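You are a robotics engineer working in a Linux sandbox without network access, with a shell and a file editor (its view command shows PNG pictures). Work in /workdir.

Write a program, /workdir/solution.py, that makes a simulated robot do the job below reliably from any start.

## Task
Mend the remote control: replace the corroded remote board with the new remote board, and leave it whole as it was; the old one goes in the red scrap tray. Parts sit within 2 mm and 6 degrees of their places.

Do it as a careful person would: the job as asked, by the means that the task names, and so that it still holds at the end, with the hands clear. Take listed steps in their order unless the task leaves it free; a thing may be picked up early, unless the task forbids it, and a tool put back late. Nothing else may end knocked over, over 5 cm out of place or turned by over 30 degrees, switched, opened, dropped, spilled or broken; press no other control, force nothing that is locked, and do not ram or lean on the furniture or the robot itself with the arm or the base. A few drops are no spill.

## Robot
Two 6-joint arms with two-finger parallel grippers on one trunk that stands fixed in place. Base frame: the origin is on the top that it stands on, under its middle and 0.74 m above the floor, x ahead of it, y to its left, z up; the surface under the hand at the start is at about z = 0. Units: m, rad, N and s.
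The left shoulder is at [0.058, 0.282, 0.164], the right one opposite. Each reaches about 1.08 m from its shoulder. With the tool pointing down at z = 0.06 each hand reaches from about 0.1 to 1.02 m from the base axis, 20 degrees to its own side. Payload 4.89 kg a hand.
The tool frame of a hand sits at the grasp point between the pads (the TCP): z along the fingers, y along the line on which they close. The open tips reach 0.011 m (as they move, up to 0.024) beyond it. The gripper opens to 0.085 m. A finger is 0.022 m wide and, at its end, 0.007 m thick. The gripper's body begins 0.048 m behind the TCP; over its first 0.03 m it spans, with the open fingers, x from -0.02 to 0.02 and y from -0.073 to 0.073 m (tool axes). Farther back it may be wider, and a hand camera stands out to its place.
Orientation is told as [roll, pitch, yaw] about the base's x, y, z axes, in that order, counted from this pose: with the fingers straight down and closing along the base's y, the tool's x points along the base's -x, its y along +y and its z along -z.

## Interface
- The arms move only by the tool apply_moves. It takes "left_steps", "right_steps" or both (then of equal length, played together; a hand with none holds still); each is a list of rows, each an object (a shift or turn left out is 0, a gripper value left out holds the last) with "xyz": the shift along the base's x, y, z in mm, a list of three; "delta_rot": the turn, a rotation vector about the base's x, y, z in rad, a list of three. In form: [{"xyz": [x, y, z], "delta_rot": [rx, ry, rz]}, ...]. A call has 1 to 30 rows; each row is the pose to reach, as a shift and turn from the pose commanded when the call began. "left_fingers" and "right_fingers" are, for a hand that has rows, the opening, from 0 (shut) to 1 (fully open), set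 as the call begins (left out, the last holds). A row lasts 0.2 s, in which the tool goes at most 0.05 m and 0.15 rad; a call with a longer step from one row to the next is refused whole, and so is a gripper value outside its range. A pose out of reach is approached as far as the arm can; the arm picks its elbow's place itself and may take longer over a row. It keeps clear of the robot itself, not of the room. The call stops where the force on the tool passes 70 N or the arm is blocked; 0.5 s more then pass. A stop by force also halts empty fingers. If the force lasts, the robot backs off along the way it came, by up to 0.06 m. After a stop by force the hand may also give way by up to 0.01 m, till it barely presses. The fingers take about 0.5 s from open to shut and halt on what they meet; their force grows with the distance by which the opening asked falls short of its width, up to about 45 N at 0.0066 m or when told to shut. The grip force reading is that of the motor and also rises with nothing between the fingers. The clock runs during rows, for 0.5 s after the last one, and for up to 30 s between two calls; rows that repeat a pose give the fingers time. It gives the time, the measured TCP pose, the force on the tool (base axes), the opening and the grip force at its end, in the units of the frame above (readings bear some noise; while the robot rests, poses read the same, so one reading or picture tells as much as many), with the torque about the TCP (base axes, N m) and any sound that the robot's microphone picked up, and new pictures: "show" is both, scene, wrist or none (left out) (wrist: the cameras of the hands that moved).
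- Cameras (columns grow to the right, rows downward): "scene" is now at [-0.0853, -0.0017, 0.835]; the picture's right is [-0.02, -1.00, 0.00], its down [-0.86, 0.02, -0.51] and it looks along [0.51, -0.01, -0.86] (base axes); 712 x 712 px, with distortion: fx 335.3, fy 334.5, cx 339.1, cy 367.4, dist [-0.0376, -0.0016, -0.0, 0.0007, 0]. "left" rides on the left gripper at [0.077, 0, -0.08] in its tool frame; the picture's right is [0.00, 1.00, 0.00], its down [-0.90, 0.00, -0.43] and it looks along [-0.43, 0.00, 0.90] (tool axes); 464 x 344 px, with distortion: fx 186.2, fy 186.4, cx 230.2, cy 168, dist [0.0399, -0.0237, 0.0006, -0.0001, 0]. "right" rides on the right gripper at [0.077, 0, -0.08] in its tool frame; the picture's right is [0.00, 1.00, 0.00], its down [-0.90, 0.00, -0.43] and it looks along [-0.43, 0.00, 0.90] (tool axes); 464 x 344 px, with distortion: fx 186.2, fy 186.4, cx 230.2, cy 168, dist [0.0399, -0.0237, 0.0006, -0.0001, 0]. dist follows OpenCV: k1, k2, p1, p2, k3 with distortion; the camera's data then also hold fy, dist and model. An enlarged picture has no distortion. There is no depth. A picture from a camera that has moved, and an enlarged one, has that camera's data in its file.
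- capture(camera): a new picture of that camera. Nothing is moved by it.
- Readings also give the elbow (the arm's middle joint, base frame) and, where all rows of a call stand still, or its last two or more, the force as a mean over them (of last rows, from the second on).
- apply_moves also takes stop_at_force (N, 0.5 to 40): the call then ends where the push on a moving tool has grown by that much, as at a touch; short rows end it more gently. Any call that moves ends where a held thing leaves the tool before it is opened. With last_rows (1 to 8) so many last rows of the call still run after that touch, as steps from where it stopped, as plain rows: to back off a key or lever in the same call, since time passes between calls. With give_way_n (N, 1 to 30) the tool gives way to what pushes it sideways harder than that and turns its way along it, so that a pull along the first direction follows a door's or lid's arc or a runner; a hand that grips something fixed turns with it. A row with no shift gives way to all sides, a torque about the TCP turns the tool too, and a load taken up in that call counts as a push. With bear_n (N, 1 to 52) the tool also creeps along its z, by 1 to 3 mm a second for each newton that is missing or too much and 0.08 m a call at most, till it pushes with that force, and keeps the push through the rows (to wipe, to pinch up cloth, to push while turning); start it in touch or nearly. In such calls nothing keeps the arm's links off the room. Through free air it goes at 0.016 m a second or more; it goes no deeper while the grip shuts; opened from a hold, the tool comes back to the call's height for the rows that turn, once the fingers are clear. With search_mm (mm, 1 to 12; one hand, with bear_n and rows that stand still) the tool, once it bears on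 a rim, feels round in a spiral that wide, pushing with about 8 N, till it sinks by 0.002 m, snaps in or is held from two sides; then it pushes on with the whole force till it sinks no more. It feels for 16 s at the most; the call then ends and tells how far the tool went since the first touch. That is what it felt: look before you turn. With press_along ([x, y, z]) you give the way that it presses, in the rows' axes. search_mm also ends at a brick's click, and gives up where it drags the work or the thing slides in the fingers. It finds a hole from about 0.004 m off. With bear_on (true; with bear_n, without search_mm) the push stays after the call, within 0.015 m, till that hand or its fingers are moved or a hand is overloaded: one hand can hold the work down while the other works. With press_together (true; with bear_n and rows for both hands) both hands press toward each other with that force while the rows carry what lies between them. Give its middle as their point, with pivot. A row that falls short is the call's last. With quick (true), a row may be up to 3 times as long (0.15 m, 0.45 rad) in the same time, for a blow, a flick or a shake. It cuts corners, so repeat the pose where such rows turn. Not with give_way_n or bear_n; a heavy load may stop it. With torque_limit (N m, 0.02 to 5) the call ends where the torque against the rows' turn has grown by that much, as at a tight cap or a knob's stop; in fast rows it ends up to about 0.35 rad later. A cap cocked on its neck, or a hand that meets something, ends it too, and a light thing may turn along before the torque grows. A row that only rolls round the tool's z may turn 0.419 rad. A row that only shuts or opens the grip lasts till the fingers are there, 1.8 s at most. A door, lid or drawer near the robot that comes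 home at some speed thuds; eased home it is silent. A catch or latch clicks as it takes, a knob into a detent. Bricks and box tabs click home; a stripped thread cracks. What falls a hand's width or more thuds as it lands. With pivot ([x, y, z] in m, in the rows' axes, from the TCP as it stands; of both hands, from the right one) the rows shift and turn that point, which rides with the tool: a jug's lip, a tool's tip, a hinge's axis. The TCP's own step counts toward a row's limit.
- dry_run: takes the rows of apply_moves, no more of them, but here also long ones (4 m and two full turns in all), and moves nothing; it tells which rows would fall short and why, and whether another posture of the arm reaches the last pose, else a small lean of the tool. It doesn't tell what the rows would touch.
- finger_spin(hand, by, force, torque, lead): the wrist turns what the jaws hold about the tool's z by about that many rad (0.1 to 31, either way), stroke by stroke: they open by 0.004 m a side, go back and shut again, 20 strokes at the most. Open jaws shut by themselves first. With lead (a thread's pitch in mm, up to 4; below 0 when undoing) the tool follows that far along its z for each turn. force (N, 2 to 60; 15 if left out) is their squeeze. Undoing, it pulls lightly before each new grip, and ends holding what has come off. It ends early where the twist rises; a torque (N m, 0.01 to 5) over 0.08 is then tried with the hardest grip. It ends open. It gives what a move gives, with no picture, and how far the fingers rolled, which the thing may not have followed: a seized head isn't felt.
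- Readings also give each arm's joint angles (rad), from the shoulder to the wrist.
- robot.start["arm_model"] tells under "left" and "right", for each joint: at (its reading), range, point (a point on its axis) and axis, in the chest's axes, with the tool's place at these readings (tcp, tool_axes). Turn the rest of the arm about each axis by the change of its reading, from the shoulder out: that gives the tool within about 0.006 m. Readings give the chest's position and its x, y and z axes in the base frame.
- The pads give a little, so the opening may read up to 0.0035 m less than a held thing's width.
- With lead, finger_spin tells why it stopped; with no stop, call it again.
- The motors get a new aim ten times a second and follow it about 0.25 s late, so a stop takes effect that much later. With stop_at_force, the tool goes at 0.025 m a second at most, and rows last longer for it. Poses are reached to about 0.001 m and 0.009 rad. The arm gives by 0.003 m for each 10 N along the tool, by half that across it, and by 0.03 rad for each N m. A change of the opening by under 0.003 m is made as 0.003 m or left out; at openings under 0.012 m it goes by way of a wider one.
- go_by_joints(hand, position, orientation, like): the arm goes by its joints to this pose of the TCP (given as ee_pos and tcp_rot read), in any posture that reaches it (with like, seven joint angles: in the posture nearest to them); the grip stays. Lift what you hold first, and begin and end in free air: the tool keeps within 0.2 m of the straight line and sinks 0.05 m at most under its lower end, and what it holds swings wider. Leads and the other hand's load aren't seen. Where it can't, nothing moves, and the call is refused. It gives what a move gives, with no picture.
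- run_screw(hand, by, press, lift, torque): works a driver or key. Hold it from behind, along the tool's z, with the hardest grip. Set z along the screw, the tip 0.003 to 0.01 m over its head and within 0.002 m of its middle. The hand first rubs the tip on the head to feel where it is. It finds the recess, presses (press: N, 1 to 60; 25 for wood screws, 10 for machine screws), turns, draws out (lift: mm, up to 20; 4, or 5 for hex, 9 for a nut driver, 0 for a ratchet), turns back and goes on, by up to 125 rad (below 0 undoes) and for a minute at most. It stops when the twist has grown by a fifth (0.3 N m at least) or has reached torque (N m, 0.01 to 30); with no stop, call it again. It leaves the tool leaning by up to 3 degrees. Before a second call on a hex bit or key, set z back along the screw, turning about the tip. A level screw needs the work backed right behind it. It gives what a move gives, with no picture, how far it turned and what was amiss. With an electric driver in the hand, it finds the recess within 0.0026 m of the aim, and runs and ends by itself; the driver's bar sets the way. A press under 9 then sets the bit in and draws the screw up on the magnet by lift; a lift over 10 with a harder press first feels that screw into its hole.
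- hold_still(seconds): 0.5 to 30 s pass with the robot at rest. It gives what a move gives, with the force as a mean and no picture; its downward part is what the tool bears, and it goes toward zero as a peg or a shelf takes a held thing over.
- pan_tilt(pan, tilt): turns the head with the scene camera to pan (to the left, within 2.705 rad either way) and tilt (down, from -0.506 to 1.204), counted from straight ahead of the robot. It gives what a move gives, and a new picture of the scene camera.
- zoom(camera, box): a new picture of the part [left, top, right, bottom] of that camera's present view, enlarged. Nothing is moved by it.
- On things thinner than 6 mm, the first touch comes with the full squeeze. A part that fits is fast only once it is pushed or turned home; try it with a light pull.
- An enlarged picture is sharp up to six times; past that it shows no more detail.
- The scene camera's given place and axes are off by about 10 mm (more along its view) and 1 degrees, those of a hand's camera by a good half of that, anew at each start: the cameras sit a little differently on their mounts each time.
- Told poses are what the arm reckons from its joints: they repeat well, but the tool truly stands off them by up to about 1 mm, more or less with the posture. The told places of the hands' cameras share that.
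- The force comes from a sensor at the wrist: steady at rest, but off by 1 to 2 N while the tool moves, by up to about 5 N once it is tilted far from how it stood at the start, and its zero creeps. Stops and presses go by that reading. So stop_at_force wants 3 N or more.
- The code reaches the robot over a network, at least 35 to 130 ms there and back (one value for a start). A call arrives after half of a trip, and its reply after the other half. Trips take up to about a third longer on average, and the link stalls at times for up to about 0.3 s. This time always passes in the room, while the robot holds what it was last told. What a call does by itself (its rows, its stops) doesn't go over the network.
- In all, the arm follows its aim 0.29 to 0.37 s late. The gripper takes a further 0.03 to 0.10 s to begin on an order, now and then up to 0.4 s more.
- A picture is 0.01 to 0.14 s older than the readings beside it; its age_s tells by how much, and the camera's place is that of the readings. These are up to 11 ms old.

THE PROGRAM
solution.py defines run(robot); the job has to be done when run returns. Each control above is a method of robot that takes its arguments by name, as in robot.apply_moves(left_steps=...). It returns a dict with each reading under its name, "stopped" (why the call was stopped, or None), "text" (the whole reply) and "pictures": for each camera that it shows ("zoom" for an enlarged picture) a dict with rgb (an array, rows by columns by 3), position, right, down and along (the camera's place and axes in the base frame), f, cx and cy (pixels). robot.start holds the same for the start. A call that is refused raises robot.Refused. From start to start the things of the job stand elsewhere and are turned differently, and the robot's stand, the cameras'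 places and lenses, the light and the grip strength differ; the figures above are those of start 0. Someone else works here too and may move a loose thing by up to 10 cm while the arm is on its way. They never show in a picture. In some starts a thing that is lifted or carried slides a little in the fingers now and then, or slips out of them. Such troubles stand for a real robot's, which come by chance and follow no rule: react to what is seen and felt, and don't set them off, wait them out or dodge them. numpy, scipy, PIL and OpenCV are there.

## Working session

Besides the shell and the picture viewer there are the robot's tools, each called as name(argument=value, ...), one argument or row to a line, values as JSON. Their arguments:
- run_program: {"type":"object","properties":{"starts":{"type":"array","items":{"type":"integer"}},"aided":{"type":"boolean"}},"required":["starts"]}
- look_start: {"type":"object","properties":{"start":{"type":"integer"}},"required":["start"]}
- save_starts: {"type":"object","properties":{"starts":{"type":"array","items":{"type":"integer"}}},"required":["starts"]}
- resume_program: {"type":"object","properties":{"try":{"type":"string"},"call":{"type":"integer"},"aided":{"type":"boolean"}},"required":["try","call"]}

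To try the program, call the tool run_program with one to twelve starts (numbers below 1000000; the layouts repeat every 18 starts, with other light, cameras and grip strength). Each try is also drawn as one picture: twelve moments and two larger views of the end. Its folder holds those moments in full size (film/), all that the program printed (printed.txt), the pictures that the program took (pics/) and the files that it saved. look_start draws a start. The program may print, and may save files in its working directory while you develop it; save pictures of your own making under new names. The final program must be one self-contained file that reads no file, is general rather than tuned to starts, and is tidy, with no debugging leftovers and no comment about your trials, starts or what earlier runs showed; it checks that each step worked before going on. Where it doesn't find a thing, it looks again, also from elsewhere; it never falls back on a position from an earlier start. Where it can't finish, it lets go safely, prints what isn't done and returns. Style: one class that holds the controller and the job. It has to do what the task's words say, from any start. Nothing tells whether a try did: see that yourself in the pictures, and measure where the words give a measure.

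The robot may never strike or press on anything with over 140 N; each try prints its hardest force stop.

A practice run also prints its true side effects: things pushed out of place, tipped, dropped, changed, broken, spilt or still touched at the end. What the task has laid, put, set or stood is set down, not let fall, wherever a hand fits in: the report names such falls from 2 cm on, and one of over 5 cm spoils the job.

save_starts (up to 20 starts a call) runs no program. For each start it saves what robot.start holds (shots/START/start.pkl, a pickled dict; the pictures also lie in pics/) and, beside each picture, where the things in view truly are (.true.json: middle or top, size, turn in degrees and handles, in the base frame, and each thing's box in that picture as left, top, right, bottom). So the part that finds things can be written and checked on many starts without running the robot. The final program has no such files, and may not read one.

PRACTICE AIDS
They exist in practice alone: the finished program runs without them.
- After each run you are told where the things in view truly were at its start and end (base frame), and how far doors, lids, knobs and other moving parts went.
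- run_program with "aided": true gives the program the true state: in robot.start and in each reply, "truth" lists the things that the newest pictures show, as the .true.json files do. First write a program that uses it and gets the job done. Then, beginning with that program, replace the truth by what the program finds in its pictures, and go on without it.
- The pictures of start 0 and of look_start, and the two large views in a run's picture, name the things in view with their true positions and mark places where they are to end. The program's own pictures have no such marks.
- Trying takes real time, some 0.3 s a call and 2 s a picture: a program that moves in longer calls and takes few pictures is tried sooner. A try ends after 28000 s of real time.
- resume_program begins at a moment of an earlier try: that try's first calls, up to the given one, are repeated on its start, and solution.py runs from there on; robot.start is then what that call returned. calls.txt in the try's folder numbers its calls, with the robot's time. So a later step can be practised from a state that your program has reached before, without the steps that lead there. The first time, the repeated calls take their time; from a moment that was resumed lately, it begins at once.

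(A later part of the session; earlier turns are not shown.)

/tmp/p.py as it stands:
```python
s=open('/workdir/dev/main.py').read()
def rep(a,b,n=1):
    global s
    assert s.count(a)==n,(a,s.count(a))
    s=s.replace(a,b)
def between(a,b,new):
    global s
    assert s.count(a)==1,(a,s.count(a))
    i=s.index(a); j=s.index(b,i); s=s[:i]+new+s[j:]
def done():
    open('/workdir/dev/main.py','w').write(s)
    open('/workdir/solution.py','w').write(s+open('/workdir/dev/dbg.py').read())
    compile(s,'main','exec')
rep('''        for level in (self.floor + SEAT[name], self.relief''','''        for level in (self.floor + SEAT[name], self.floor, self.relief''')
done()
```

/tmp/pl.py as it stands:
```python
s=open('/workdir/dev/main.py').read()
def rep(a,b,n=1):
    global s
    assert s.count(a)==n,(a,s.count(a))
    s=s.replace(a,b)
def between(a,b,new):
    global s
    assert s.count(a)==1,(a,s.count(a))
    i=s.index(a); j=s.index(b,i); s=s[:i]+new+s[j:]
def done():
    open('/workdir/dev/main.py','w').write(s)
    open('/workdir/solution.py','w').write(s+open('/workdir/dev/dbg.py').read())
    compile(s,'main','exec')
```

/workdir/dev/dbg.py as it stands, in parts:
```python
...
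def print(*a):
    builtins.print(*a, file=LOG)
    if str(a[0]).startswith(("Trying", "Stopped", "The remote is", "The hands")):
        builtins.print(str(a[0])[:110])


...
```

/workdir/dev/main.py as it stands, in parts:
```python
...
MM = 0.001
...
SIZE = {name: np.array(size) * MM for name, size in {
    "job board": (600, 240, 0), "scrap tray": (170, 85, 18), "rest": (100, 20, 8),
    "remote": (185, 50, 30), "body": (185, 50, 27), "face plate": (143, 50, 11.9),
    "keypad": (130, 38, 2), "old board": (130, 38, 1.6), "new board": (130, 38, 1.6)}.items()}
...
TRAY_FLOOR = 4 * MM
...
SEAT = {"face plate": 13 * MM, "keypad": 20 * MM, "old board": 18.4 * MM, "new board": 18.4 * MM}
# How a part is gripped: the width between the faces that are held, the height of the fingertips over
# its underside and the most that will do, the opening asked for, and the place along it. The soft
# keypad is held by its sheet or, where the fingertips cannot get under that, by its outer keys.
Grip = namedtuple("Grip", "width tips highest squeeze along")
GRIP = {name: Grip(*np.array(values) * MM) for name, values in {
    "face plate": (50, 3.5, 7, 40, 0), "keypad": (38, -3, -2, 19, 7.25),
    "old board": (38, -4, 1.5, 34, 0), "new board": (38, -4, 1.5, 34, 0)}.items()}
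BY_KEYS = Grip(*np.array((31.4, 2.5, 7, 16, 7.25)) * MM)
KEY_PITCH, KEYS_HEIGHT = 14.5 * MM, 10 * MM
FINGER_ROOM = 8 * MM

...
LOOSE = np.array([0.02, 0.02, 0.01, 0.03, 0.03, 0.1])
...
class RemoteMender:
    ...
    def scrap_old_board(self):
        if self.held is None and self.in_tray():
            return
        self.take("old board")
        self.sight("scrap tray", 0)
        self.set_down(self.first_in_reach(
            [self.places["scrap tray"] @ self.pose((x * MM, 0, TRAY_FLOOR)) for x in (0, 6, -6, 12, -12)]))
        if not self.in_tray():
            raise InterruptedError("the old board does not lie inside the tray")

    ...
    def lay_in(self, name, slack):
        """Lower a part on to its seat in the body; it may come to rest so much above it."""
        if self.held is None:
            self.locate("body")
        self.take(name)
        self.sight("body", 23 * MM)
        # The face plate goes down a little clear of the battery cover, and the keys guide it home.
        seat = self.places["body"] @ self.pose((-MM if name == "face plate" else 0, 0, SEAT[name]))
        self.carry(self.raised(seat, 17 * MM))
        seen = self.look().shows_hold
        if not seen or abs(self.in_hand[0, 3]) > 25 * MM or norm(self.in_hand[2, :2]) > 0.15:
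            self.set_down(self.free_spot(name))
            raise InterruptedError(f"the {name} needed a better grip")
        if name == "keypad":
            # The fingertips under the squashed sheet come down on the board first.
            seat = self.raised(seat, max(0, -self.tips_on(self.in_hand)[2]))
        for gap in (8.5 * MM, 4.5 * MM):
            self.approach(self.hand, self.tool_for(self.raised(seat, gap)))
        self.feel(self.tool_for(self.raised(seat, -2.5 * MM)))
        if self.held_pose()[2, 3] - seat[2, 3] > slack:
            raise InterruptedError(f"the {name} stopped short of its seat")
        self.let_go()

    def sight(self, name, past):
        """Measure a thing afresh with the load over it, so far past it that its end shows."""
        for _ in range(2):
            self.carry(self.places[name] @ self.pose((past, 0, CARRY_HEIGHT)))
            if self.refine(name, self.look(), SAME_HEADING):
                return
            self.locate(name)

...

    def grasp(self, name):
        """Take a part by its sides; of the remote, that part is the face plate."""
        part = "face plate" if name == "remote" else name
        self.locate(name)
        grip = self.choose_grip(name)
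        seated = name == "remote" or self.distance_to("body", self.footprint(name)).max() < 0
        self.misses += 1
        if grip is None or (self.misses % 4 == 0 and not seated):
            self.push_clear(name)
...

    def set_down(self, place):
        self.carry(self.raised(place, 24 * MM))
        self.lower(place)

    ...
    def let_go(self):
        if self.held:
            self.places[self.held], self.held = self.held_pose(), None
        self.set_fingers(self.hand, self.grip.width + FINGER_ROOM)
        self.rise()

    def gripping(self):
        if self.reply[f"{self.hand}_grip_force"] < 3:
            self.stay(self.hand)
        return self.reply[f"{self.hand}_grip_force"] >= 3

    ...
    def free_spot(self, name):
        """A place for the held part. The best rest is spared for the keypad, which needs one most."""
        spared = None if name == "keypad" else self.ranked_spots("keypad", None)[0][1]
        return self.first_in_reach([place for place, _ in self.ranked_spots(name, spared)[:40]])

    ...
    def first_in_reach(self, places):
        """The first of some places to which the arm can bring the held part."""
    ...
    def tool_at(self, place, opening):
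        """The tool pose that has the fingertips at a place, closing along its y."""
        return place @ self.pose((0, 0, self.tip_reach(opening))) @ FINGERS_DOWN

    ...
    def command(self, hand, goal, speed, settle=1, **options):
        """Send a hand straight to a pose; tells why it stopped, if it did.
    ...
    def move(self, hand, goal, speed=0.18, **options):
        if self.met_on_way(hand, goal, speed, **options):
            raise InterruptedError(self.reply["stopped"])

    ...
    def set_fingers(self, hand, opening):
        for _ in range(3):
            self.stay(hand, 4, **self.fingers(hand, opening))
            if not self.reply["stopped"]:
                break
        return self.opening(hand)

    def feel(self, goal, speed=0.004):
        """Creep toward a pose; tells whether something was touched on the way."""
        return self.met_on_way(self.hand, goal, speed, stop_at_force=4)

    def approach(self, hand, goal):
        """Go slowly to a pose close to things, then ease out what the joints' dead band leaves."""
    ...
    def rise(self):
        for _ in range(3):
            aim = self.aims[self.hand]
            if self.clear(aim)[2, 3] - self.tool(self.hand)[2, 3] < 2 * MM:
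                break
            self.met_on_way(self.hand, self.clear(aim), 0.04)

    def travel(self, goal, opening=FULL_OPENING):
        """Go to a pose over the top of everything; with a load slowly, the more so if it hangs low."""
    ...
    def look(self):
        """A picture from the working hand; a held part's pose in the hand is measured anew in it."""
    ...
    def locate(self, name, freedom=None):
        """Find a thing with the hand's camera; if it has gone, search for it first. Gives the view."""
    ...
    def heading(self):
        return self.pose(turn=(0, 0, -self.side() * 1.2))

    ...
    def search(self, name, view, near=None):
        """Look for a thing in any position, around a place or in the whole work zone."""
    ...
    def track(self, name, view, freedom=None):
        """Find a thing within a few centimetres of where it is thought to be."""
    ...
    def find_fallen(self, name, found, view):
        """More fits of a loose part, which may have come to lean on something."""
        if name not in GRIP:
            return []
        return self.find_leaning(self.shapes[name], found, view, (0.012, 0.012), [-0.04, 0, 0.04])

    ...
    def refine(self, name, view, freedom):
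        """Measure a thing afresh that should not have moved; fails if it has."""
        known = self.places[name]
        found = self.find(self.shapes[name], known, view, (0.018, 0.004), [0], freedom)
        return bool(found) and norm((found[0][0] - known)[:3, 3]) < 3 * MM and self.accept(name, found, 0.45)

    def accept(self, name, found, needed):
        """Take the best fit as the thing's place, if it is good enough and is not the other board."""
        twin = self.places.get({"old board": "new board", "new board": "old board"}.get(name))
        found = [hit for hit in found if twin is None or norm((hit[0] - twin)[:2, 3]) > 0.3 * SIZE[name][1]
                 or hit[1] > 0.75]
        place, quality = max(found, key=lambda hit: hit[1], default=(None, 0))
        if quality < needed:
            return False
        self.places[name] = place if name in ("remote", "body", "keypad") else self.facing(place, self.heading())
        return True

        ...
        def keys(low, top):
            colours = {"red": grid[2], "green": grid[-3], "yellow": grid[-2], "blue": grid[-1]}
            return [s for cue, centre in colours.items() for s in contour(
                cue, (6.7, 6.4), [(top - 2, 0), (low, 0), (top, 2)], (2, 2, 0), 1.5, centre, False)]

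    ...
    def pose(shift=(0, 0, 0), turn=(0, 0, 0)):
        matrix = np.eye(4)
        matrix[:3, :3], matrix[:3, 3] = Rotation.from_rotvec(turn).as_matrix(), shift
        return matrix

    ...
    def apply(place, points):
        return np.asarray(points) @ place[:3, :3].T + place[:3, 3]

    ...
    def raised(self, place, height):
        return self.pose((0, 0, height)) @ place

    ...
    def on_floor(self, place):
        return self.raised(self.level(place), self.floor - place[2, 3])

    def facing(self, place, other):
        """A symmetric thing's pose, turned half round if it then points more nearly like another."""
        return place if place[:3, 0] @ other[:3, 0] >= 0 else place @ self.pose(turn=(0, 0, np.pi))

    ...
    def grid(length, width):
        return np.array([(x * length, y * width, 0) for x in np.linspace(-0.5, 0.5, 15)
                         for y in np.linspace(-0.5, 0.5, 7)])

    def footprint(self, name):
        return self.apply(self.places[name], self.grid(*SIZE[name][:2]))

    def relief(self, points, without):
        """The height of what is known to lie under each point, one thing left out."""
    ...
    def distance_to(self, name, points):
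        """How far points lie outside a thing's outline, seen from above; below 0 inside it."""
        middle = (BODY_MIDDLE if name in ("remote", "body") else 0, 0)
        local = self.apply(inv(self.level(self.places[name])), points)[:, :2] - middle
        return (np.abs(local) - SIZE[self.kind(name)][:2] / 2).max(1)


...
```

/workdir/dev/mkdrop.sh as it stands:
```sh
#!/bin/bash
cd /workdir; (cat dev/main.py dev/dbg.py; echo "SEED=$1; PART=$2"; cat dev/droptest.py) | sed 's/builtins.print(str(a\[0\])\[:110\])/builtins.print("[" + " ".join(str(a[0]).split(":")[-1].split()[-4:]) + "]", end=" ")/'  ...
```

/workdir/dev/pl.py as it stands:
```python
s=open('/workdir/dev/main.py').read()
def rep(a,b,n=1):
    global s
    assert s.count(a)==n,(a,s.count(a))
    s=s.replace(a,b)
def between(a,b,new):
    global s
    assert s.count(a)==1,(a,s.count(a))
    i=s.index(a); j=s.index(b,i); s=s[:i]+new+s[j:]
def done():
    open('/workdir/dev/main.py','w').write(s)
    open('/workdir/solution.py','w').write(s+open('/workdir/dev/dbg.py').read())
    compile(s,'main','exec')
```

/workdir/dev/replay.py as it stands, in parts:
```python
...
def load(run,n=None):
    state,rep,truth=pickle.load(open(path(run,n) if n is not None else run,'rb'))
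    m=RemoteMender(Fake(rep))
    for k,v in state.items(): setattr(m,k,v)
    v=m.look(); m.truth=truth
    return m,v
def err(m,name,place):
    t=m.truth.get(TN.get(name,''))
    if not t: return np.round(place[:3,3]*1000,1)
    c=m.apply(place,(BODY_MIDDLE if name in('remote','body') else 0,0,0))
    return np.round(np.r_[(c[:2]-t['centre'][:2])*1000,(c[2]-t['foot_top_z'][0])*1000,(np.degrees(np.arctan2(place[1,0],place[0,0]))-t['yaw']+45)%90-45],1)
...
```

```bash
cd /workdir; awk '/#173 /,/#245 /' runs/051_start30/log.txt | cut -c1-175 | grep -v "left_fingers': 1.0\|n3 .*0.0[78]" | head -90
```

```text
  #173 276s l n1 [0.3145, -0.1627, 0.0675] [-0.005, 0.0, -1.622] F[-0.1, -0.4, 0.1] w0.0441 g0.1  
===== take
  #176 280s l n4 [0.3109, -0.2259, 0.0702] [0.003, 0.0, -1.621] F[-0.2, -0.5, 0.3] w0.0852 g0.1 {'stop_at_force': 7} 
  #177 281s l n1 [0.3109, -0.2259, 0.0702] [0.003, 0.0, -1.621] F[-0.2, -0.5, 0.6] w0.0852 g0.1 {'show': 'wrist'} 
 REJECT [0.35, 0.24, 0.21, 0.35] old board at [ 312.3 -180.     7.6] yaw -90.2 tilt 23.4 | ERR xy [-0.7 27. ] z 0.6 yaw -0.2 (tilt 32, age 0)
 REJECT [0.35, 0.24, 0.24, 0.22] old board at [ 441.1 -197.6   14.9] yaw -85.8 tilt 0.5 | ERR xy [128.1   9.4] z 7.9 yaw 4.2 (tilt 32, age 0)
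  #180 290s l n1 [0.3, 0.0002, 0.3201] [0.002, 0.004, 0.0] F[-0.2, -0.3, 0.0] w0.0852 g0.1 {'show': 'wrist'} 
 REJECT [0.37, 0.18, 0.18, 0.18] old board at [ 435.6 -194.3   19.2] yaw -85.2 tilt 1.6 | ERR xy [122.6  12.7] z 12.2 yaw 4.8 (tilt 32, age 0)
  #182 294s l n1 [0.3, 0.1995, 0.3202] [0.002, 0.004, 0.0] F[-0.8, -0.1, 0.1] w0.0852 g0.0 {'show': 'wrist'} 
 REJECT [0.35, 0.17, 0.17, 0.16] old board at [ 433.3 -187.8   22. ] yaw -85.6 tilt 1.1 | ERR xy [120.3  19.2] z 15.0 yaw 4.4 (tilt 32, age 0)
  #184 300s l n1 [0.3, -0.1999, 0.3199] [0.002, -0.007, 0.0] F[-0.3, 0.1, 0.3] w0.0852 g0.1 {'show': 'wrist'} 
 REJECT [0.35, 0.18, 0.17, 0.17] old board at [ 438.7 -196.8   14.4] yaw -85.7 tilt 0.7 | ERR xy [125.7  10.2] z 7.4 yaw 4.3 (tilt 32, age 0)
  #185 302s l n2 [0.3, -0.1996, 0.3402] [0.002, -0.005, 0.0] F[-0.5, -0.4, -0.4] w0.0852 g0.0  
  #186 307s l n20 [0.4999, 0.4199, 0.3401] [0.0, 0.002, -0.002] F[-0.2, -0.4, 0.4] w0.0852 g0.1  
  #187 pan_tilt 
  #188 zoom 
 ACCEPT [0.55, 0.4, 0.2, 0.17] old board at [ 426.  -210.    16.8] yaw -85.0 tilt 1.2 | ERR xy [113.  -3.] z 9.8 yaw 5.0 (tilt 32, age 0)
  #190 316s l n1 [0.4278, -0.2301, 0.0898] [0.003, -0.002, -1.482] F[0.0, 0.0, 0.6] w0.0852 g0.1 {'show': 'wrist'} 
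 REJECT [0.48, 0.48, 0.25, 0.48] old board at [ 441.2 -197.    14.7] yaw -85.6 tilt 0.9 | ERR xy [128.2  10. ] z 7.7 yaw 4.4 (tilt 32, age 0)
 REJECT [0.48, 0.4, 0.39, 0.34] old board at [ 441.3 -197.    14.7] yaw -85.6 tilt 0.9 | ERR xy [128.3  10. ] z 7.7 yaw 4.4 (tilt 32, age 0)
  #192 323s l n1 [0.2998, -0.0004, 0.32] [0.002, 0.002, 0.0] F[-0.6, -0.6, 0.1] w0.0852 g0.1 {'show': 'wrist'} 
 REJECT [0.37, 0.18, 0.18, 0.18] old board at [ 436.  -194.7   18.7] yaw -85.5 tilt 1.5 | ERR xy [123.   12.3] z 11.7 yaw 4.5 (tilt 32, age 0)
  #194 328s l n1 [0.3001, 0.1997, 0.32] [0.002, 0.002, 0.0] F[-0.2, -0.3, 0.2] w0.0852 g0.1 {'show': 'wrist'} 
 REJECT [0.35, 0.33, 0.24, 0.18] old board at [ 434.2 -188.9   21.3] yaw -85.7 tilt 1.1 | ERR xy [121.2  18.1] z 14.3 yaw 4.3 (tilt 32, age 0)
  #196 333s l n1 [0.3001, -0.1994, 0.3196] [0.0, 0.002, 0.002] F[-0.2, -0.2, 0.0] w0.0852 g0.1 {'show': 'wrist'} 
 REJECT [0.36, 0.21, 0.17, 0.17] old board at [ 438.2 -196.7   15. ] yaw -86.2 tilt 0.6 | ERR xy [125.2  10.3] z 8.0 yaw 3.8 (tilt 32, age 0)
  #197 336s l n2 [0.2999, -0.1992, 0.3398] [-0.002, 0.0, 0.001] F[0.2, 0.1, 0.0] w0.0852 g0.1  
  #198 341s l n20 [0.5002, 0.4199, 0.3404] [-0.003, -0.002, 0.0] F[-0.6, -0.4, -0.1] w0.0852 g0.0  
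  #199 pan_tilt 
  #200 zoom 
 ACCEPT [0.55, 0.41, 0.2, 0.17] old board at [ 426.2 -210.    16.5] yaw -85.1 tilt 1.2 | ERR xy [113.2  -3. ] z 9.5 yaw 4.9 (tilt 32, age 0)
  #202 349s l n1 [0.4285, -0.2299, 0.1104] [-0.003, -0.003, -1.487] F[-0.1, 0.0, 0.3] w0.0852 g0.0 {'show': 'wrist'} 
 REJECT [0.49, 0.48, 0.35, 0.49] old board at [ 441.1 -197.5   14.8] yaw -85.6 tilt 0.3 | ERR xy [128.1   9.5] z 7.8 yaw 4.4 (tilt 32, age 0)
 ACCEPT [0.53, 0.42, 0.31, 0.25] old board at [ 311.2 -207.1   19. ] yaw -90.3 tilt 32.4 | ERR xy [-1.8 -0.1] z 12.0 yaw -0.3 (tilt 32, age 0)
  #204 354s l n1 [0.3114, -0.2265, 0.1298] [0.0, -0.005, -1.573] F[0.2, -0.1, 0.2] w0.0852 g0.0 {'show': 'wrist'} 
 ACCEPT [0.45, 0.39, 0.27, 0.33] old board at [ 311.9 -207.2   18.8] yaw -90.7 tilt 29.8 | ERR xy [-1.1 -0.2] z 11.8 yaw -0.7 (tilt 32, age 0)
  #205 359s l n14 [0.281, -0.2061, 0.0802] [0.004, -0.002, -0.038] F[0.1, -0.7, -0.1] w0.0504 g0.1 {'left_fingers': 0.586} 
  #206 361s l n5 [0.2811, -0.2058, 0.0627] [-0.005, -0.002, -0.03] F[0.3, -0.3, 0.2] w0.0504 g0.2 {'stop_at_force': 7} 
  #207 363s l n5 [0.2811, -0.2059, 0.0507] [-0.005, -0.002, -0.03] F[0.2, -0.3, 0.3] w0.0504 g0.2 {'stop_at_force': 7} 
  #208 364s l n6 [0.2809, -0.2059, 0.0475] [-0.005, -0.002, -0.03] F[0.3, 0.0, 0.1] w0.0504 g0.0 {'stop_at_force': 4} 
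  #209 367s l n10 [0.315, -0.2072, 0.0473] [-0.005, -0.002, -0.03] F[-0.2, -0.1, -0.2] w0.0504 g0.1 {'stop_at_force': 4} 
  #210 368s l n2 [0.3127, -0.2074, 0.0473] [-0.005, -0.002, -0.03] F[-0.2, -0.4, 0.3] w0.0504 g0.0  
  #211 370s l n6 [0.3124, -0.207, 0.0798] [-0.005, -0.002, -0.03] F[-0.3, -0.1, -0.2] w0.0504 g0.0  
Trying again to take: the old board had to be pushed clear first.
  #214 376s l n1 [0.3419, -0.2282, 0.0703] [0.005, 0.0, -1.588] F[0.1, -0.6, 0.0] w0.0852 g0.1 {'show': 'wrist'} 
 ACCEPT [0.62, 0.39, 0.36, 0.66] old board at [ 324.  -208.    11.1] yaw -85.5 tilt 18.3 | ERR xy [-2.  0.] z 4.1 yaw -0.5 (tilt 17, age 0)
  #217 382s l n8 [0.3306, -0.288, 0.0466] [0.005, 0.002, -1.496] F[-0.1, -0.2, 0.2] w0.0 g29.8 {'stop_at_force': 7} 
  #218 384s l n5 [0.3307, -0.2877, 0.0343] [0.005, 0.002, -1.496] F[-0.1, -0.5, 0.0] w0.0 g29.2 {'stop_at_force': 7} 
  #219 386s l n10 [0.3305, -0.2878, 0.0307] [-0.003, 0.002, -1.496] F[-0.6, -0.1, 0.5] w0.0 g30.1 {'stop_at_force': 4} ['stopped in row 9 (left hand): the force on the tool ch
  #220 389s l n10 [0.3451, -0.2574, 0.0309] [-0.003, 0.002, -1.496] F[0.1, -0.7, -0.1] w0.0 g29.9 {'stop_at_force': 4} 
  #221 390s l n2 [0.3453, -0.2609, 0.0309] [-0.003, 0.002, -1.496] F[-0.5, -0.3, 0.1] w0.0 g29.9  
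  #222 392s l n8 [0.3453, -0.2606, 0.0798] [-0.003, 0.002, -1.496] F[0.3, -0.1, -0.5] w0.0 g30.0  
Trying again to take: the old board had to be pushed clear first.
  #224 395s l n4 [0.3351, -0.2023, 0.07] [-0.002, -0.002, -1.361] F[-0.3, -0.8, 0.2] w0.0852 g0.1 {'stop_at_force': 7} 
  #225 396s l n1 [0.3351, -0.2023, 0.07] [-0.002, -0.002, -1.361] F[-0.3, -0.4, 0.5] w0.0852 g0.1 {'show': 'wrist'} 
 ACCEPT [0.57, 0.32, 0.29, 0.45] old board at [ 323.7 -182.8   11.6] yaw -81.1 tilt 18.9 | ERR xy [-1.3  0.2] z 4.6 yaw -0.1 (tilt 18, age 0)
  #228 402s l n8 [0.3367, -0.2619, 0.0467] [-0.002, 0.0, -1.415] F[-0.1, -0.3, 0.2] w0.0141 g0.1 {'stop_at_force': 7} 
  #229 404s l n5 [0.3368, -0.2618, 0.0354] [-0.002, 0.0, -1.415] F[-0.2, 0.1, 0.3] w0.0141 g0.1 {'stop_at_force': 7} 
  #230 406s l n10 [0.3367, -0.2618, 0.0312] [-0.002, 0.0, -1.415] F[-0.5, -0.2, 0.6] w0.0141 g0.0 {'stop_at_force': 4} ['stopped in row 9 (left hand): the force on the tool ch
  #231 409s l n10 [0.3318, -0.2282, 0.0314] [-0.002, 0.0, -1.415] F[0.0, -0.6, -0.6] w0.0141 g0.1 {'stop_at_force': 4} 
  #232 410s l n2 [0.3318, -0.231, 0.0313] [-0.002, 0.0, -1.415] F[-0.1, -0.3, -0.4] w0.0141 g0.0  
  #233 412s l n8 [0.3314, -0.2307, 0.0794] [-0.002, 0.0, -1.415] F[-0.2, 0.3, -0.4] w0.0141 g0.0  
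Trying again to take: the old board had to be pushed clear first.
  #236 416s l n1 [0.3222, -0.1725, 0.0697] [0.0, 0.0, -1.415] F[0.3, -0.2, 0.5] w0.0852 g0.1 {'show': 'wrist'} 
 ACCEPT [0.58, 0.39, 0.29, 0.67] old board at [ 315.1 -153.    11.7] yaw -77.8 tilt 19.1 | ERR xy [-1.9  0. ] z 4.7 yaw 0.2 (tilt 18, age 0)
  #239 422s l n8 [0.3327, -0.2313, 0.0469] [0.0, 0.0, -1.359] F[-0.3, 0.2, 0.1] w0.0141 g0.0 {'stop_at_force': 7} 
  #240 423s l n5 [0.3327, -0.2307, 0.0352] [0.0, 0.0, -1.359] F[0.1, 0.3, -0.4] w0.0141 g0.1 {'stop_at_force': 7} 
  #241 426s l n10 [0.3326, -0.2304, 0.031] [0.0, 0.0, -1.359] F[-0.1, -0.3, 0.2] w0.0141 g0.0 {'stop_at_force': 4} ['stopped in row 9 (left hand): the force on the tool change
  #242 428s l n10 [0.3251, -0.1979, 0.0314] [0.0, 0.0, -1.359] F[0.0, 0.3, -0.1] w0.0141 g0.0 {'stop_at_force': 4} 
  #243 430s l n2 [0.3258, -0.2005, 0.031] [0.0, 0.0, -1.359] F[-0.2, 0.5, 0.3] w0.0141 g0.1  
  #244 432s l n8 [0.3256, -0.2001, 0.0797] [0.0, 0.0, -1.359] F[-0.2, 0.2, 0.0] w0.0141 g0.0  
Trying again to take: the old board had to be pushed clear first.
```

```bash
cd /workdir; awk '/#99 /,/#135 /' runs/051_start35/log.txt | cut -c1-175 | grep -v "left_fingers': 1.0" | head -50; ls runs/051_start35/look1[0-2]*; ls runs/051_start30/look1[7-9]* runs/051_start30/look2[0-4]*
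```

```text
  #99 172s l n1 [0.3706, 0.1521, 0.0721] [0.002, 0.014, -3.103] F[-0.2, -0.6, -0.2] w0.0561 g0.1  
===== take
  #100 173s l n2 [0.3706, 0.1521, 0.0797] [0.002, 0.014, -3.103] F[-0.3, -0.3, -0.2] w0.0561 g0.1  
  #102 175s l n4 [0.3514, 0.152, 0.0703] [0.002, 0.003, -3.103] F[-0.4, -0.4, 0.6] w0.0853 g0.1 {'stop_at_force': 7} 
  #103 176s l n1 [0.3514, 0.152, 0.0703] [0.002, 0.005, -3.103] F[-0.4, -0.5, 0.2] w0.0853 g0.1 {'show': 'wrist'} 
 ACCEPT [1.0, 0.29, 0.29] face plate at [369.  151.    6.6] yaw 2.0 tilt 1.3 | ERR xy [-1. -1.] z -0.4 yaw -0.0 (tilt 0, age 0)
  #104 178s l n3 [0.3515, 0.1517, 0.0796] [0.002, 0.003, -3.103] F[-0.1, -0.3, -0.1] w0.0853 g0.0  
  #105 184s l n28 [0.4556, 0.1537, 0.0797] [0.002, 0.002, 0.033] F[-0.2, -0.1, 0.1] w0.0 g25.1 {'left_fingers': 0.0} 
  #106 186s l n8 [0.4558, 0.1541, 0.0467] [0.002, 0.002, 0.033] F[-0.1, -0.1, 0.9] w0.0 g25.9 {'stop_at_force': 7} 
  #107 188s l n5 [0.4552, 0.1541, 0.0355] [0.002, 0.002, 0.033] F[-0.3, -0.5, 0.5] w0.0 g26.0 {'stop_at_force': 7} 
  #108 189s l n2 [0.4552, 0.1542, 0.0356] [0.002, 0.002, 0.033] F[0.0, -0.5, 0.4] w0.0 g25.7  
  #109 190s l n2 [0.4552, 0.1533, 0.0342] [0.002, 0.002, 0.033] F[-0.1, -0.3, 0.1] w0.0 g26.0  
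  #110 191s l n2 [0.4553, 0.1545, 0.0351] [0.002, 0.002, 0.033] F[-0.3, 0.2, 0.1] w0.0 g25.7  
  #111 192s l n2 [0.4553, 0.1544, 0.035] [0.002, 0.002, 0.033] F[-0.1, 0.0, 0.1] w0.0 g25.9  
  #112 195s l n10 [0.456, 0.1539, 0.031] [0.002, 0.002, 0.033] F[-0.2, -0.3, 1.0] w0.0 g26.0 {'stop_at_force': 4} ['stopped in row 9 (left hand): the force on the tool changed
  #113 200s l n20 [0.3953, 0.1118, 0.0309] [0.002, 0.002, 0.033] F[0.0, 0.3, 0.7] w0.0 g25.4 {'stop_at_force': 4} 
  #114 201s l n2 [0.3983, 0.1119, 0.031] [0.002, 0.002, 0.033] F[-0.5, -0.2, 0.4] w0.0 g25.8  
  #115 203s l n8 [0.3985, 0.1119, 0.0801] [0.002, 0.002, 0.033] F[-0.4, -0.1, -0.1] w0.0 g25.4  
Trying again to take: the face plate had to be pushed clear first.
  #117 206s l n3 [0.3315, 0.1244, 0.0701] [0.0, -0.002, -0.24] F[-0.1, -0.1, 0.5] w0.0853 g0.0 {'stop_at_force': 7} 
  #118 207s l n1 [0.3315, 0.1244, 0.0702] [0.0, -0.002, -0.24] F[-0.2, -0.1, 0.3] w0.0853 g0.1 {'show': 'wrist'} 
 ACCEPT [1.0, 0.3, 0.29] face plate at [314.1 148.3   7.2] yaw -5.9 tilt 0.1 | ERR xy [-0.9  1.3] z 0.2 yaw 0.1 (tilt 0, age 0)
  #119 208s l n3 [0.3315, 0.1245, 0.0797] [0.0, -0.002, -0.24] F[-0.2, -0.4, -0.1] w0.0853 g0.1  
  #120 210s l n5 [0.2281, 0.1571, 0.0803] [-0.004, -0.002, -0.103] F[0.1, 0.0, 0.3] w0.0 g24.8 {'left_fingers': 0.0} 
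  #121 212s l n8 [0.2285, 0.157, 0.0464] [-0.004, 0.0, -0.104] F[-0.5, -0.5, 0.4] w0.0 g24.8 {'stop_at_force': 7} 
  #122 214s l n5 [0.2281, 0.1575, 0.0353] [0.005, 0.0, -0.105] F[-0.5, -0.4, 0.6] w0.0 g25.1 {'stop_at_force': 7} 
  #123 216s l n10 [0.2281, 0.1576, 0.0309] [0.005, 0.0, -0.105] F[0.1, -0.5, 1.6] w0.0 g25.5 {'stop_at_force': 4} ['stopped in row 9 (left hand): the force on the tool changed
  #124 219s l n12 [0.2627, 0.1314, 0.031] [0.005, 0.0, -0.105] F[-0.5, -0.1, 0.5] w0.0 g25.6 {'stop_at_force': 4} 
  #125 220s l n2 [0.2595, 0.1316, 0.0309] [0.005, 0.0, -0.105] F[-0.2, -0.3, 0.2] w0.0 g25.0  
  #126 223s l n8 [0.2593, 0.1318, 0.0797] [0.005, 0.0, -0.105] F[0.1, -0.3, -0.4] w0.0 g25.6  
Trying again to take: the face plate had to be pushed clear first.
  #128 226s l n3 [0.3658, 0.1347, 0.0701] [0.003, -0.002, 0.054] F[-0.1, -0.5, 0.6] w0.0853 g0.1 {'stop_at_force': 7} 
  #129 226s l n1 [0.3658, 0.1347, 0.0702] [0.003, -0.002, 0.054] F[0.0, -0.4, 0.3] w0.0853 g0.0 {'show': 'wrist'} 
 ACCEPT [1.0, 0.29, 0.29] face plate at [344.6 143.6   7.4] yaw -2.6 tilt 0.2 | ERR xy [-1.4  1.6] z 0.4 yaw -0.6 (tilt 0, age 0)
  #130 228s l n3 [0.3658, 0.1345, 0.0806] [0.003, -0.002, 0.054] F[-0.4, 0.0, -0.2] w0.0853 g0.0  
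  #131 230s l n5 [0.2585, 0.1474, 0.0803] [-0.005, 0.0, -0.045] F[-0.2, -0.4, 0.4] w0.0 g22.4 {'left_fingers': 0.0} 
  #132 232s l n8 [0.2583, 0.1473, 0.0471] [-0.005, 0.002, -0.045] F[-0.3, -0.3, 0.6] w0.0 g21.9 {'stop_at_force': 7} 
  #133 234s l n6 [0.2585, 0.1473, 0.0353] [0.003, 0.002, -0.045] F[-0.2, -0.5, 0.4] w0.0 g21.8 {'stop_at_force': 7} 
  #134 236s l n10 [0.2585, 0.1471, 0.0308] [0.003, 0.002, -0.045] F[-0.1, 0.2, 0.6] w0.0 g22.5 {'stop_at_force': 4} ['stopped in row 8 (left hand): the force on the tool chang
  #135 237s l n10 [0.2629, 0.1439, 0.0311] [0.003, 0.002, -0.045] F[-0.1, -0.6, 0.1] w0.0 g22.1 {'stop_at_force': 4} ['stopped in row 4 (left hand): the force on the tool chan
runs/051_start35/look103.pkl
runs/051_start35/look118.pkl
runs/051_start35/look129.pkl
runs/051_start30/look177.pkl
runs/051_start30/look180.pkl
runs/051_start30/look182.pkl
runs/051_start30/look184.pkl
runs/051_start30/look190.pkl
runs/051_start30/look192.pkl
runs/051_start30/look194.pkl
runs/051_start30/look196.pkl
runs/051_start30/look202.pkl
runs/051_start30/look204.pkl
runs/051_start30/look214.pkl
runs/051_start30/look225.pkl
runs/051_start30/look236.pkl
runs/051_start30/look247.pkl
```

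```bash
cd /workdir; cp dev/main.py dev/main_v3.py; cat dev/pl.py - > /tmp/p.py <<'EOF'
between("# How a part is gripped:", "KEY_PITCH, KEYS_HEIGHT", '''# How a part is gripped: the width between the faces that are held, the height of the fingertips over
# its underside and the most that will do, the opening asked for, and the place along it. An upright
# grip is for a part that leans: the hand does not lean with it, but reaches down to the floor.
Grip = namedtuple("Grip", "width tips highest squeeze along upright", defaults=[False])
GRIP = {name: Grip(*np.array(values) * MM) for name, values in {
    "face plate": (50, 3.5, 7, 40, 0), "keypad": (38, -3, -2, 19, 7.25),
    "old board": (38, -4, 1.5, 34, 0), "new board": (38, -4, 1.5, 34, 0)}.items()}
# The soft keypad is held by its sheet or, where the fingertips cannot get under that, by its outer keys.
BY_KEYS = Grip(*np.array((31.4, 2.5, 7, 16, 7.25)) * MM)
''')
rep('''        self.set_down(self.first_in_reach(
            [self.places["scrap tray"] @ self.pose((x * MM, 0, TRAY_FLOOR)) for x in (0, 6, -6, 12, -12)]))
''','''        # Close to its shoulder, the arm gets down only if the hand leans a little away from it.
        self.set_down(self.first_in_reach([
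            self.places["scrap tray"] @ self.pose((x * MM, 0, TRAY_FLOOR), (0, 0.05 * np.sign(x), 0))
            for x in (0, 5, -5, 10, -10)]))
''')
rep('''        seen = self.look().shows_hold
        if not seen or abs(self.in_hand[0, 3]) > 25 * MM or norm(self.in_hand[2, :2]) > 0.15:
            self.set_down(self.free_spot(name))
            raise InterruptedError(f"the {name} needed a better grip")
''','''        self.check_hold(self.look().shows_hold)
''')
rep('''so far past it that its end shows."""
''','''so far past it that its end shows."""
        self.check_hold()
''')
between("    def grasp(self, name):", "    def set_down(self, place):", '''    def check_hold(self, seen=True):
        """A load that is held by its end, or askew, is set down so that it can be taken anew."""
        name = self.held
        if not seen or abs(self.in_hand[0, 3]) > 25 * MM or norm(self.in_hand[2, :2]) > 0.15:
            self.set_down(self.free_spot(name))
            raise InterruptedError(f"the {name} needed a better grip")

    def grasp(self, name):
        """Take a part by its sides; of the remote, that part is the face plate."""
        part = "face plate" if name == "remote" else name
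        self.locate(name)
        grip = self.choose_grip(name)
        seated = name == "remote" or self.distance_to("body", self.footprint(name)).max() < 0
        self.misses += 1
        if grip is None or (self.misses % 4 == 0 and not seated):
            self.push_clear(name)
            raise InterruptedError(f"the {name} had to be pushed clear first")
        self.grip = grip
        over = self.lying(name, grip.upright) @ self.pose((grip.along, 0, SIZE[part][2] + 6 * MM))
        self.travel(self.tool_at(self.raised(over, 11 * MM), grip.width), opening=grip.width + FINGER_ROOM)
        self.approach(self.hand, self.tool_at(over, grip.width))
        if not self.refine(name, self.look(), LOOSE):
            raise InterruptedError(f"the {name} is no longer where it was")
        place = self.lying(name, grip.upright)
        tips = self.tip_height(name, place, grip)
        goal = self.tool_at(place @ self.pose((grip.along, 0, tips)), grip.width)
        if grip.tips < 0 and tips > -2 * MM:
            self.approach(self.hand, self.raised(goal, 2 * MM))
            self.feel(self.raised(goal, -3 * MM))
        else:
            self.approach(self.hand, goal)
        self.in_hand = inv(self.tool(self.hand)) @ place
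        if part == "keypad" and self.set_fingers(self.hand, 0.77 * grip.width) < 0.9 * grip.width:
            # Squashed hard, its holes would clamp the pins, so it is eased off them first.
            self.command(self.hand, self.raised(goal, 9 * MM), 0.02)
        widest = 0.8 * grip.width if part == "keypad" else SIZE[part][1] + 2.5 * MM
        if self.set_fingers(self.hand, grip.squeeze) > widest or not self.gripping():
            self.let_go()
            raise InterruptedError(f"the fingers did not close on the {part}")
        self.held, self.misses = part, 0

    def lying(self, name, upright=False):
        """The pose of the part to be gripped. Seen about flat on a known surface, it lies exactly so."""
        place = self.level(self.places[name])
        if name == "remote":
            return self.raised(place, SEAT["face plate"])
        if upright:
            return self.on_floor(place)
        if self.places[name][2, 2] < np.cos(0.05):
            return self.places[name]
        under = self.relief(self.footprint(name), name)
        for level, doubt in ((self.floor + SEAT[name], 2.2 * MM), (under.max(), 2.2 * MM), (under.min(), np.inf)):
            if -doubt < place[2, 3] - level < 1.2 * MM:
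                return self.raised(place, level - place[2, 3])
        return place

    def choose_grip(self, name):
        """A grip for which the fingers have room, if there is one. After two misses, the next best."""
        usual = GRIP.get(name, GRIP["face plate"])
        less = usual.width * (1 - self.places[name][2, 2])
        upright = usual._replace(width=usual.width - less, squeeze=usual.squeeze - less, upright=True)
        for way in (usual, BY_KEYS if name == "keypad" else upright):
            grips = self.roomy_grips(name, self.lying(name, way.upright), way)
            if grips:
                return grips[self.misses // 2 % len(grips)]
        return None

    def roomy_grips(self, name, place, way):
        """The grips of one kind that the fingers have room for, from the part's middle outward."""
        spots = way.along + KEY_PITCH * np.array([0, -1, 1, -2, 2, -3, 3, -4, 4])
        grips = [way._replace(along=along) for along in spots if abs(along) < 60 * MM]
        return [grip for grip in grips if self.tip_height(name, place, grip) < grip.highest]

    def tip_height(self, name, place, grip):
        """How high over a part's underside the fingertips have to stay, for what lies under them."""
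        if name == "remote":
            return grip.tips
        points = self.apply(place, [
            (grip.along + x * MM, side * (grip.width / 2 + y * MM), 0)
            for x in (-12, -6, 0, 6, 12) for y in (-2, 1, 4, 8, 12) for side in (-1, 1)])
        return max(grip.tips, (self.relief(points, name) - points[:, 2]).max() + 0.3 * MM)

    def push_clear(self, name):
        """Push a part off what it leans on, or out to where the fingers have room beside it."""
        pushes = sorted((self.plan_push(name, edge) for edge in range(4)), key=lambda push: push.cost)
        push = pushes[self.misses % 3 == 0 and pushes[1].cost < 3]
        tool, ahead = self.tool_at(self.facing(push.start, self.heading()), push.opening), push.start[:3, 0]
        self.travel(self.raised(tool, 16 * MM), push.opening)
        self.approach(self.hand, self.raised(tool, 4 * MM))
        # The fingertips glide just over a floor, which they feel for, or over what stands on it.
        if self.feel(self.raised(tool, 0.8 * MM if push.start[2, 3] > self.floor + 5 * MM else -3 * MM)):
            self.move(self.hand, self.raised(self.aims[self.hand], 0.8 * MM))
        begun = self.aims[self.hand]
        self.command(self.hand, self.pose((push.far + 4 * MM) * ahead) @ begun, 0.02, stop_at_force=5)
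        self.places[name] = self.pose((self.aims[self.hand] - begun)[:3, 3]) @ self.places[name]
        self.command(self.hand, self.pose(-3 * MM * ahead) @ self.aims[self.hand], 0.02)
        self.rise()

    def plan_push(self, name, edge):
        """The shortest push against one of a part's four edges that leaves room for a grip, and its cost."""
        place = self.lying(name)
        length, width, height = SIZE[name]
        deep, opening = (width, 0.05) if edge % 2 else (length, 0.0)
        touched = place @ self.pose(turn=(0, 0, edge * np.pi / 2)) @ self.pose((-deep / 2, 0, height))
        start = self.level(touched) @ self.pose((-15 * MM, 0, 0))
        tips = self.apply(start, self.grid(24 * MM, opening + 18 * MM))
        start[2, 3] = self.relief(tips, name).max()
        tips[:, 2] = start[2, 3]
        moving = np.vstack([tips, self.apply(place, self.grid(length, width))])
        cost, options = 3.0 * (start[2, 3] > touched[2, 3] - MM), []
        for far in np.arange(0.01, 0.111, 0.01):
            shift = far * start[:3, 0]
            cost += 4 * np.mean(self.relief(moving + shift, name) > moving[:, 2] + 3 * MM)
            end = self.on_floor(self.pose(shift) @ place)
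            grips = self.roomy_grips(name, end, BY_KEYS if name == "keypad" else GRIP[name])
            options.append(SimpleNamespace(
                cost=cost + far + 1 / (1 + len(grips)) ** 2, start=start, opening=opening, far=far))
        return min(options[2:], key=lambda push: push.cost)

''')
rep("view, (0.012, 0.012), [-0.04, 0, 0.04])", "view, (0.032, 0.012), [-0.04, 0, 0.04])")
rep('''        found = [hit for hit in found if twin is None or norm((hit[0] - twin)[:2, 3]) > 0.3 * SIZE[name][1]
                 or hit[1] > 0.75]
''','''        if twin is not None:
            found = [(place, quality) for place, quality in found
                     if quality > 0.75 or norm((place - twin)[:2, 3]) > 25 * MM]
''')
done()
EOF
python3 /tmp/p.py; dev/mkdrop.sh 0 '["old board","old board","face plate"]'; tail -30 solution.py | head -12
```

```text
    m = Dbg(Spy(robot))
    seed = int(robot.start["pictures"]["scene"]["rgb"].sum()) % 100000
    rng = np.random.default_rng(seed + SEED)
    name = PART[seed % len(PART)]
    try:
        m.persist("find", m.survey)
        m.persist("calibrate", m.calibrate)
        m.persist("map", m.map_surroundings)
        m.persist("plate", lambda: m.set_aside("face plate"))
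        if name != "face plate":
            m.persist("OUT", m.take_keypad_out)
        m.persist("take", lambda: m.take(name))
```

```bash
cd /workdir; cat dev/pl.py - > /tmp/p.py <<'EOF'
rep('''        push = pushes[self.misses % 3 == 0 and pushes[1].cost < 3]
''','''        pushes = [push for push in pushes if push.cost < 3] or pushes
        push = pushes[self.misses // 3 % len(pushes)]
''')
done()
EOF
python3 /tmp/p.py; dev/mkdrop.sh 0 '["old board","old board","face plate"]'; cd dev; python3 - <<'EOF'
from replay import *
import time
for run,n,name in (((51,28),160,'old board'),((51,30),204,'old board'),((51,30),214,'old board'),((51,30),177,'old board'),((51,35),103,'face plate'),((51,35),129,'face plate')):
    m,v=load(run,n)
    t=time.time()
    ok=m.track(name,v) or m.search(name,v,m.places[name])
    print(run,n,ok,err(m,name,m.places[name]),m.choose_grip(name), round(time.time()-t,1))
    for e in range(4):
        p=m.plan_push(name,e); print('   ',e,round(p.cost,2),round(p.far,2),np.round(p.start[:3,3],3))
    print(round(time.time()-t,1))
EOF
```

```text
(51, 28) 160 True [ 0.2  0.5 -2.   0.4] None 0.1
    0 0.43 0.09 [0.367 0.103 0.007]
    1 3.04 0.03 [0.338 0.021 0.021]
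    2 0.75 0.04 [ 0.377 -0.056  0.007]
    3 4.17 0.03 [0.406 0.025 0.007]
0.2
(51, 30) 204 True [-1.1 -0.2 12.5 -0.6] Grip(width=np.float64(0.038), tips=np.float64(-0.004), highest=np.float64(0.0015), squeeze=np.float64(0.034), along=np.float64(0.058), upright=False) 1.0
    0 1.35 0.03 [ 0.314 -0.127  0.007]
    1 0.79 0.05 [ 0.281 -0.206  0.026]
    2 3.56 0.03 [ 0.312 -0.287  0.007]
    3 7.48 0.03 [ 0.344 -0.209  0.015]
1.2
(51, 30) 214 True [-2.   0.   4.1 -0.5] None 1.0
    0 0.97 0.03 [ 0.318 -0.128  0.007]
    1 4.71 0.04 [ 0.292 -0.21   0.026]
    2 1.77 0.03 [ 0.331 -0.288  0.007]
    3 7.5 0.03 [ 0.357 -0.205  0.015]
1.2
(51, 30) 177 True [-1.  -0.  12.6 -0.6] Grip(width=np.float64(0.038), tips=np.float64(-0.004), highest=np.float64(0.0015), squeeze=np.float64(0.034), along=np.float64(0.058), upright=False) 1.0
    0 1.19 0.03 [ 0.314 -0.127  0.007]
    1 0.79 0.05 [ 0.282 -0.206  0.026]
    2 3.43 0.03 [ 0.312 -0.287  0.007]
    3 7.44 0.03 [ 0.344 -0.208  0.015]
1.2
(51, 35) 103 True [-1.  -1.  -0.4 -0. ] None 0.1
    0 0.12 0.09 [0.283 0.148 0.007]
    1 3.6 0.03 [0.37  0.111 0.007]
    2 0.14 0.11 [0.455 0.154 0.007]
    3 3.04 0.03 [0.368 0.191 0.03 ]
0.3
(51, 35) 129 True [-1.4  1.6  0.4 -0.6] None 0.1
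    0 0.09 0.05 [0.258 0.148 0.007]
    1 2.69 0.03 [0.343 0.104 0.007]
    2 0.12 0.09 [0.431 0.14  0.007]
    3 3.04 0.03 [0.346 0.184 0.03 ]
0.3
```

```bash
cd /workdir; sed -i 's/if push.cost < 3\] or pushes/if push.cost < 2] or pushes[:1]/' dev/main.py; dev/mkdrop.sh 0 '["old board","old board","face plate"]'
```

```text
(no output)
```

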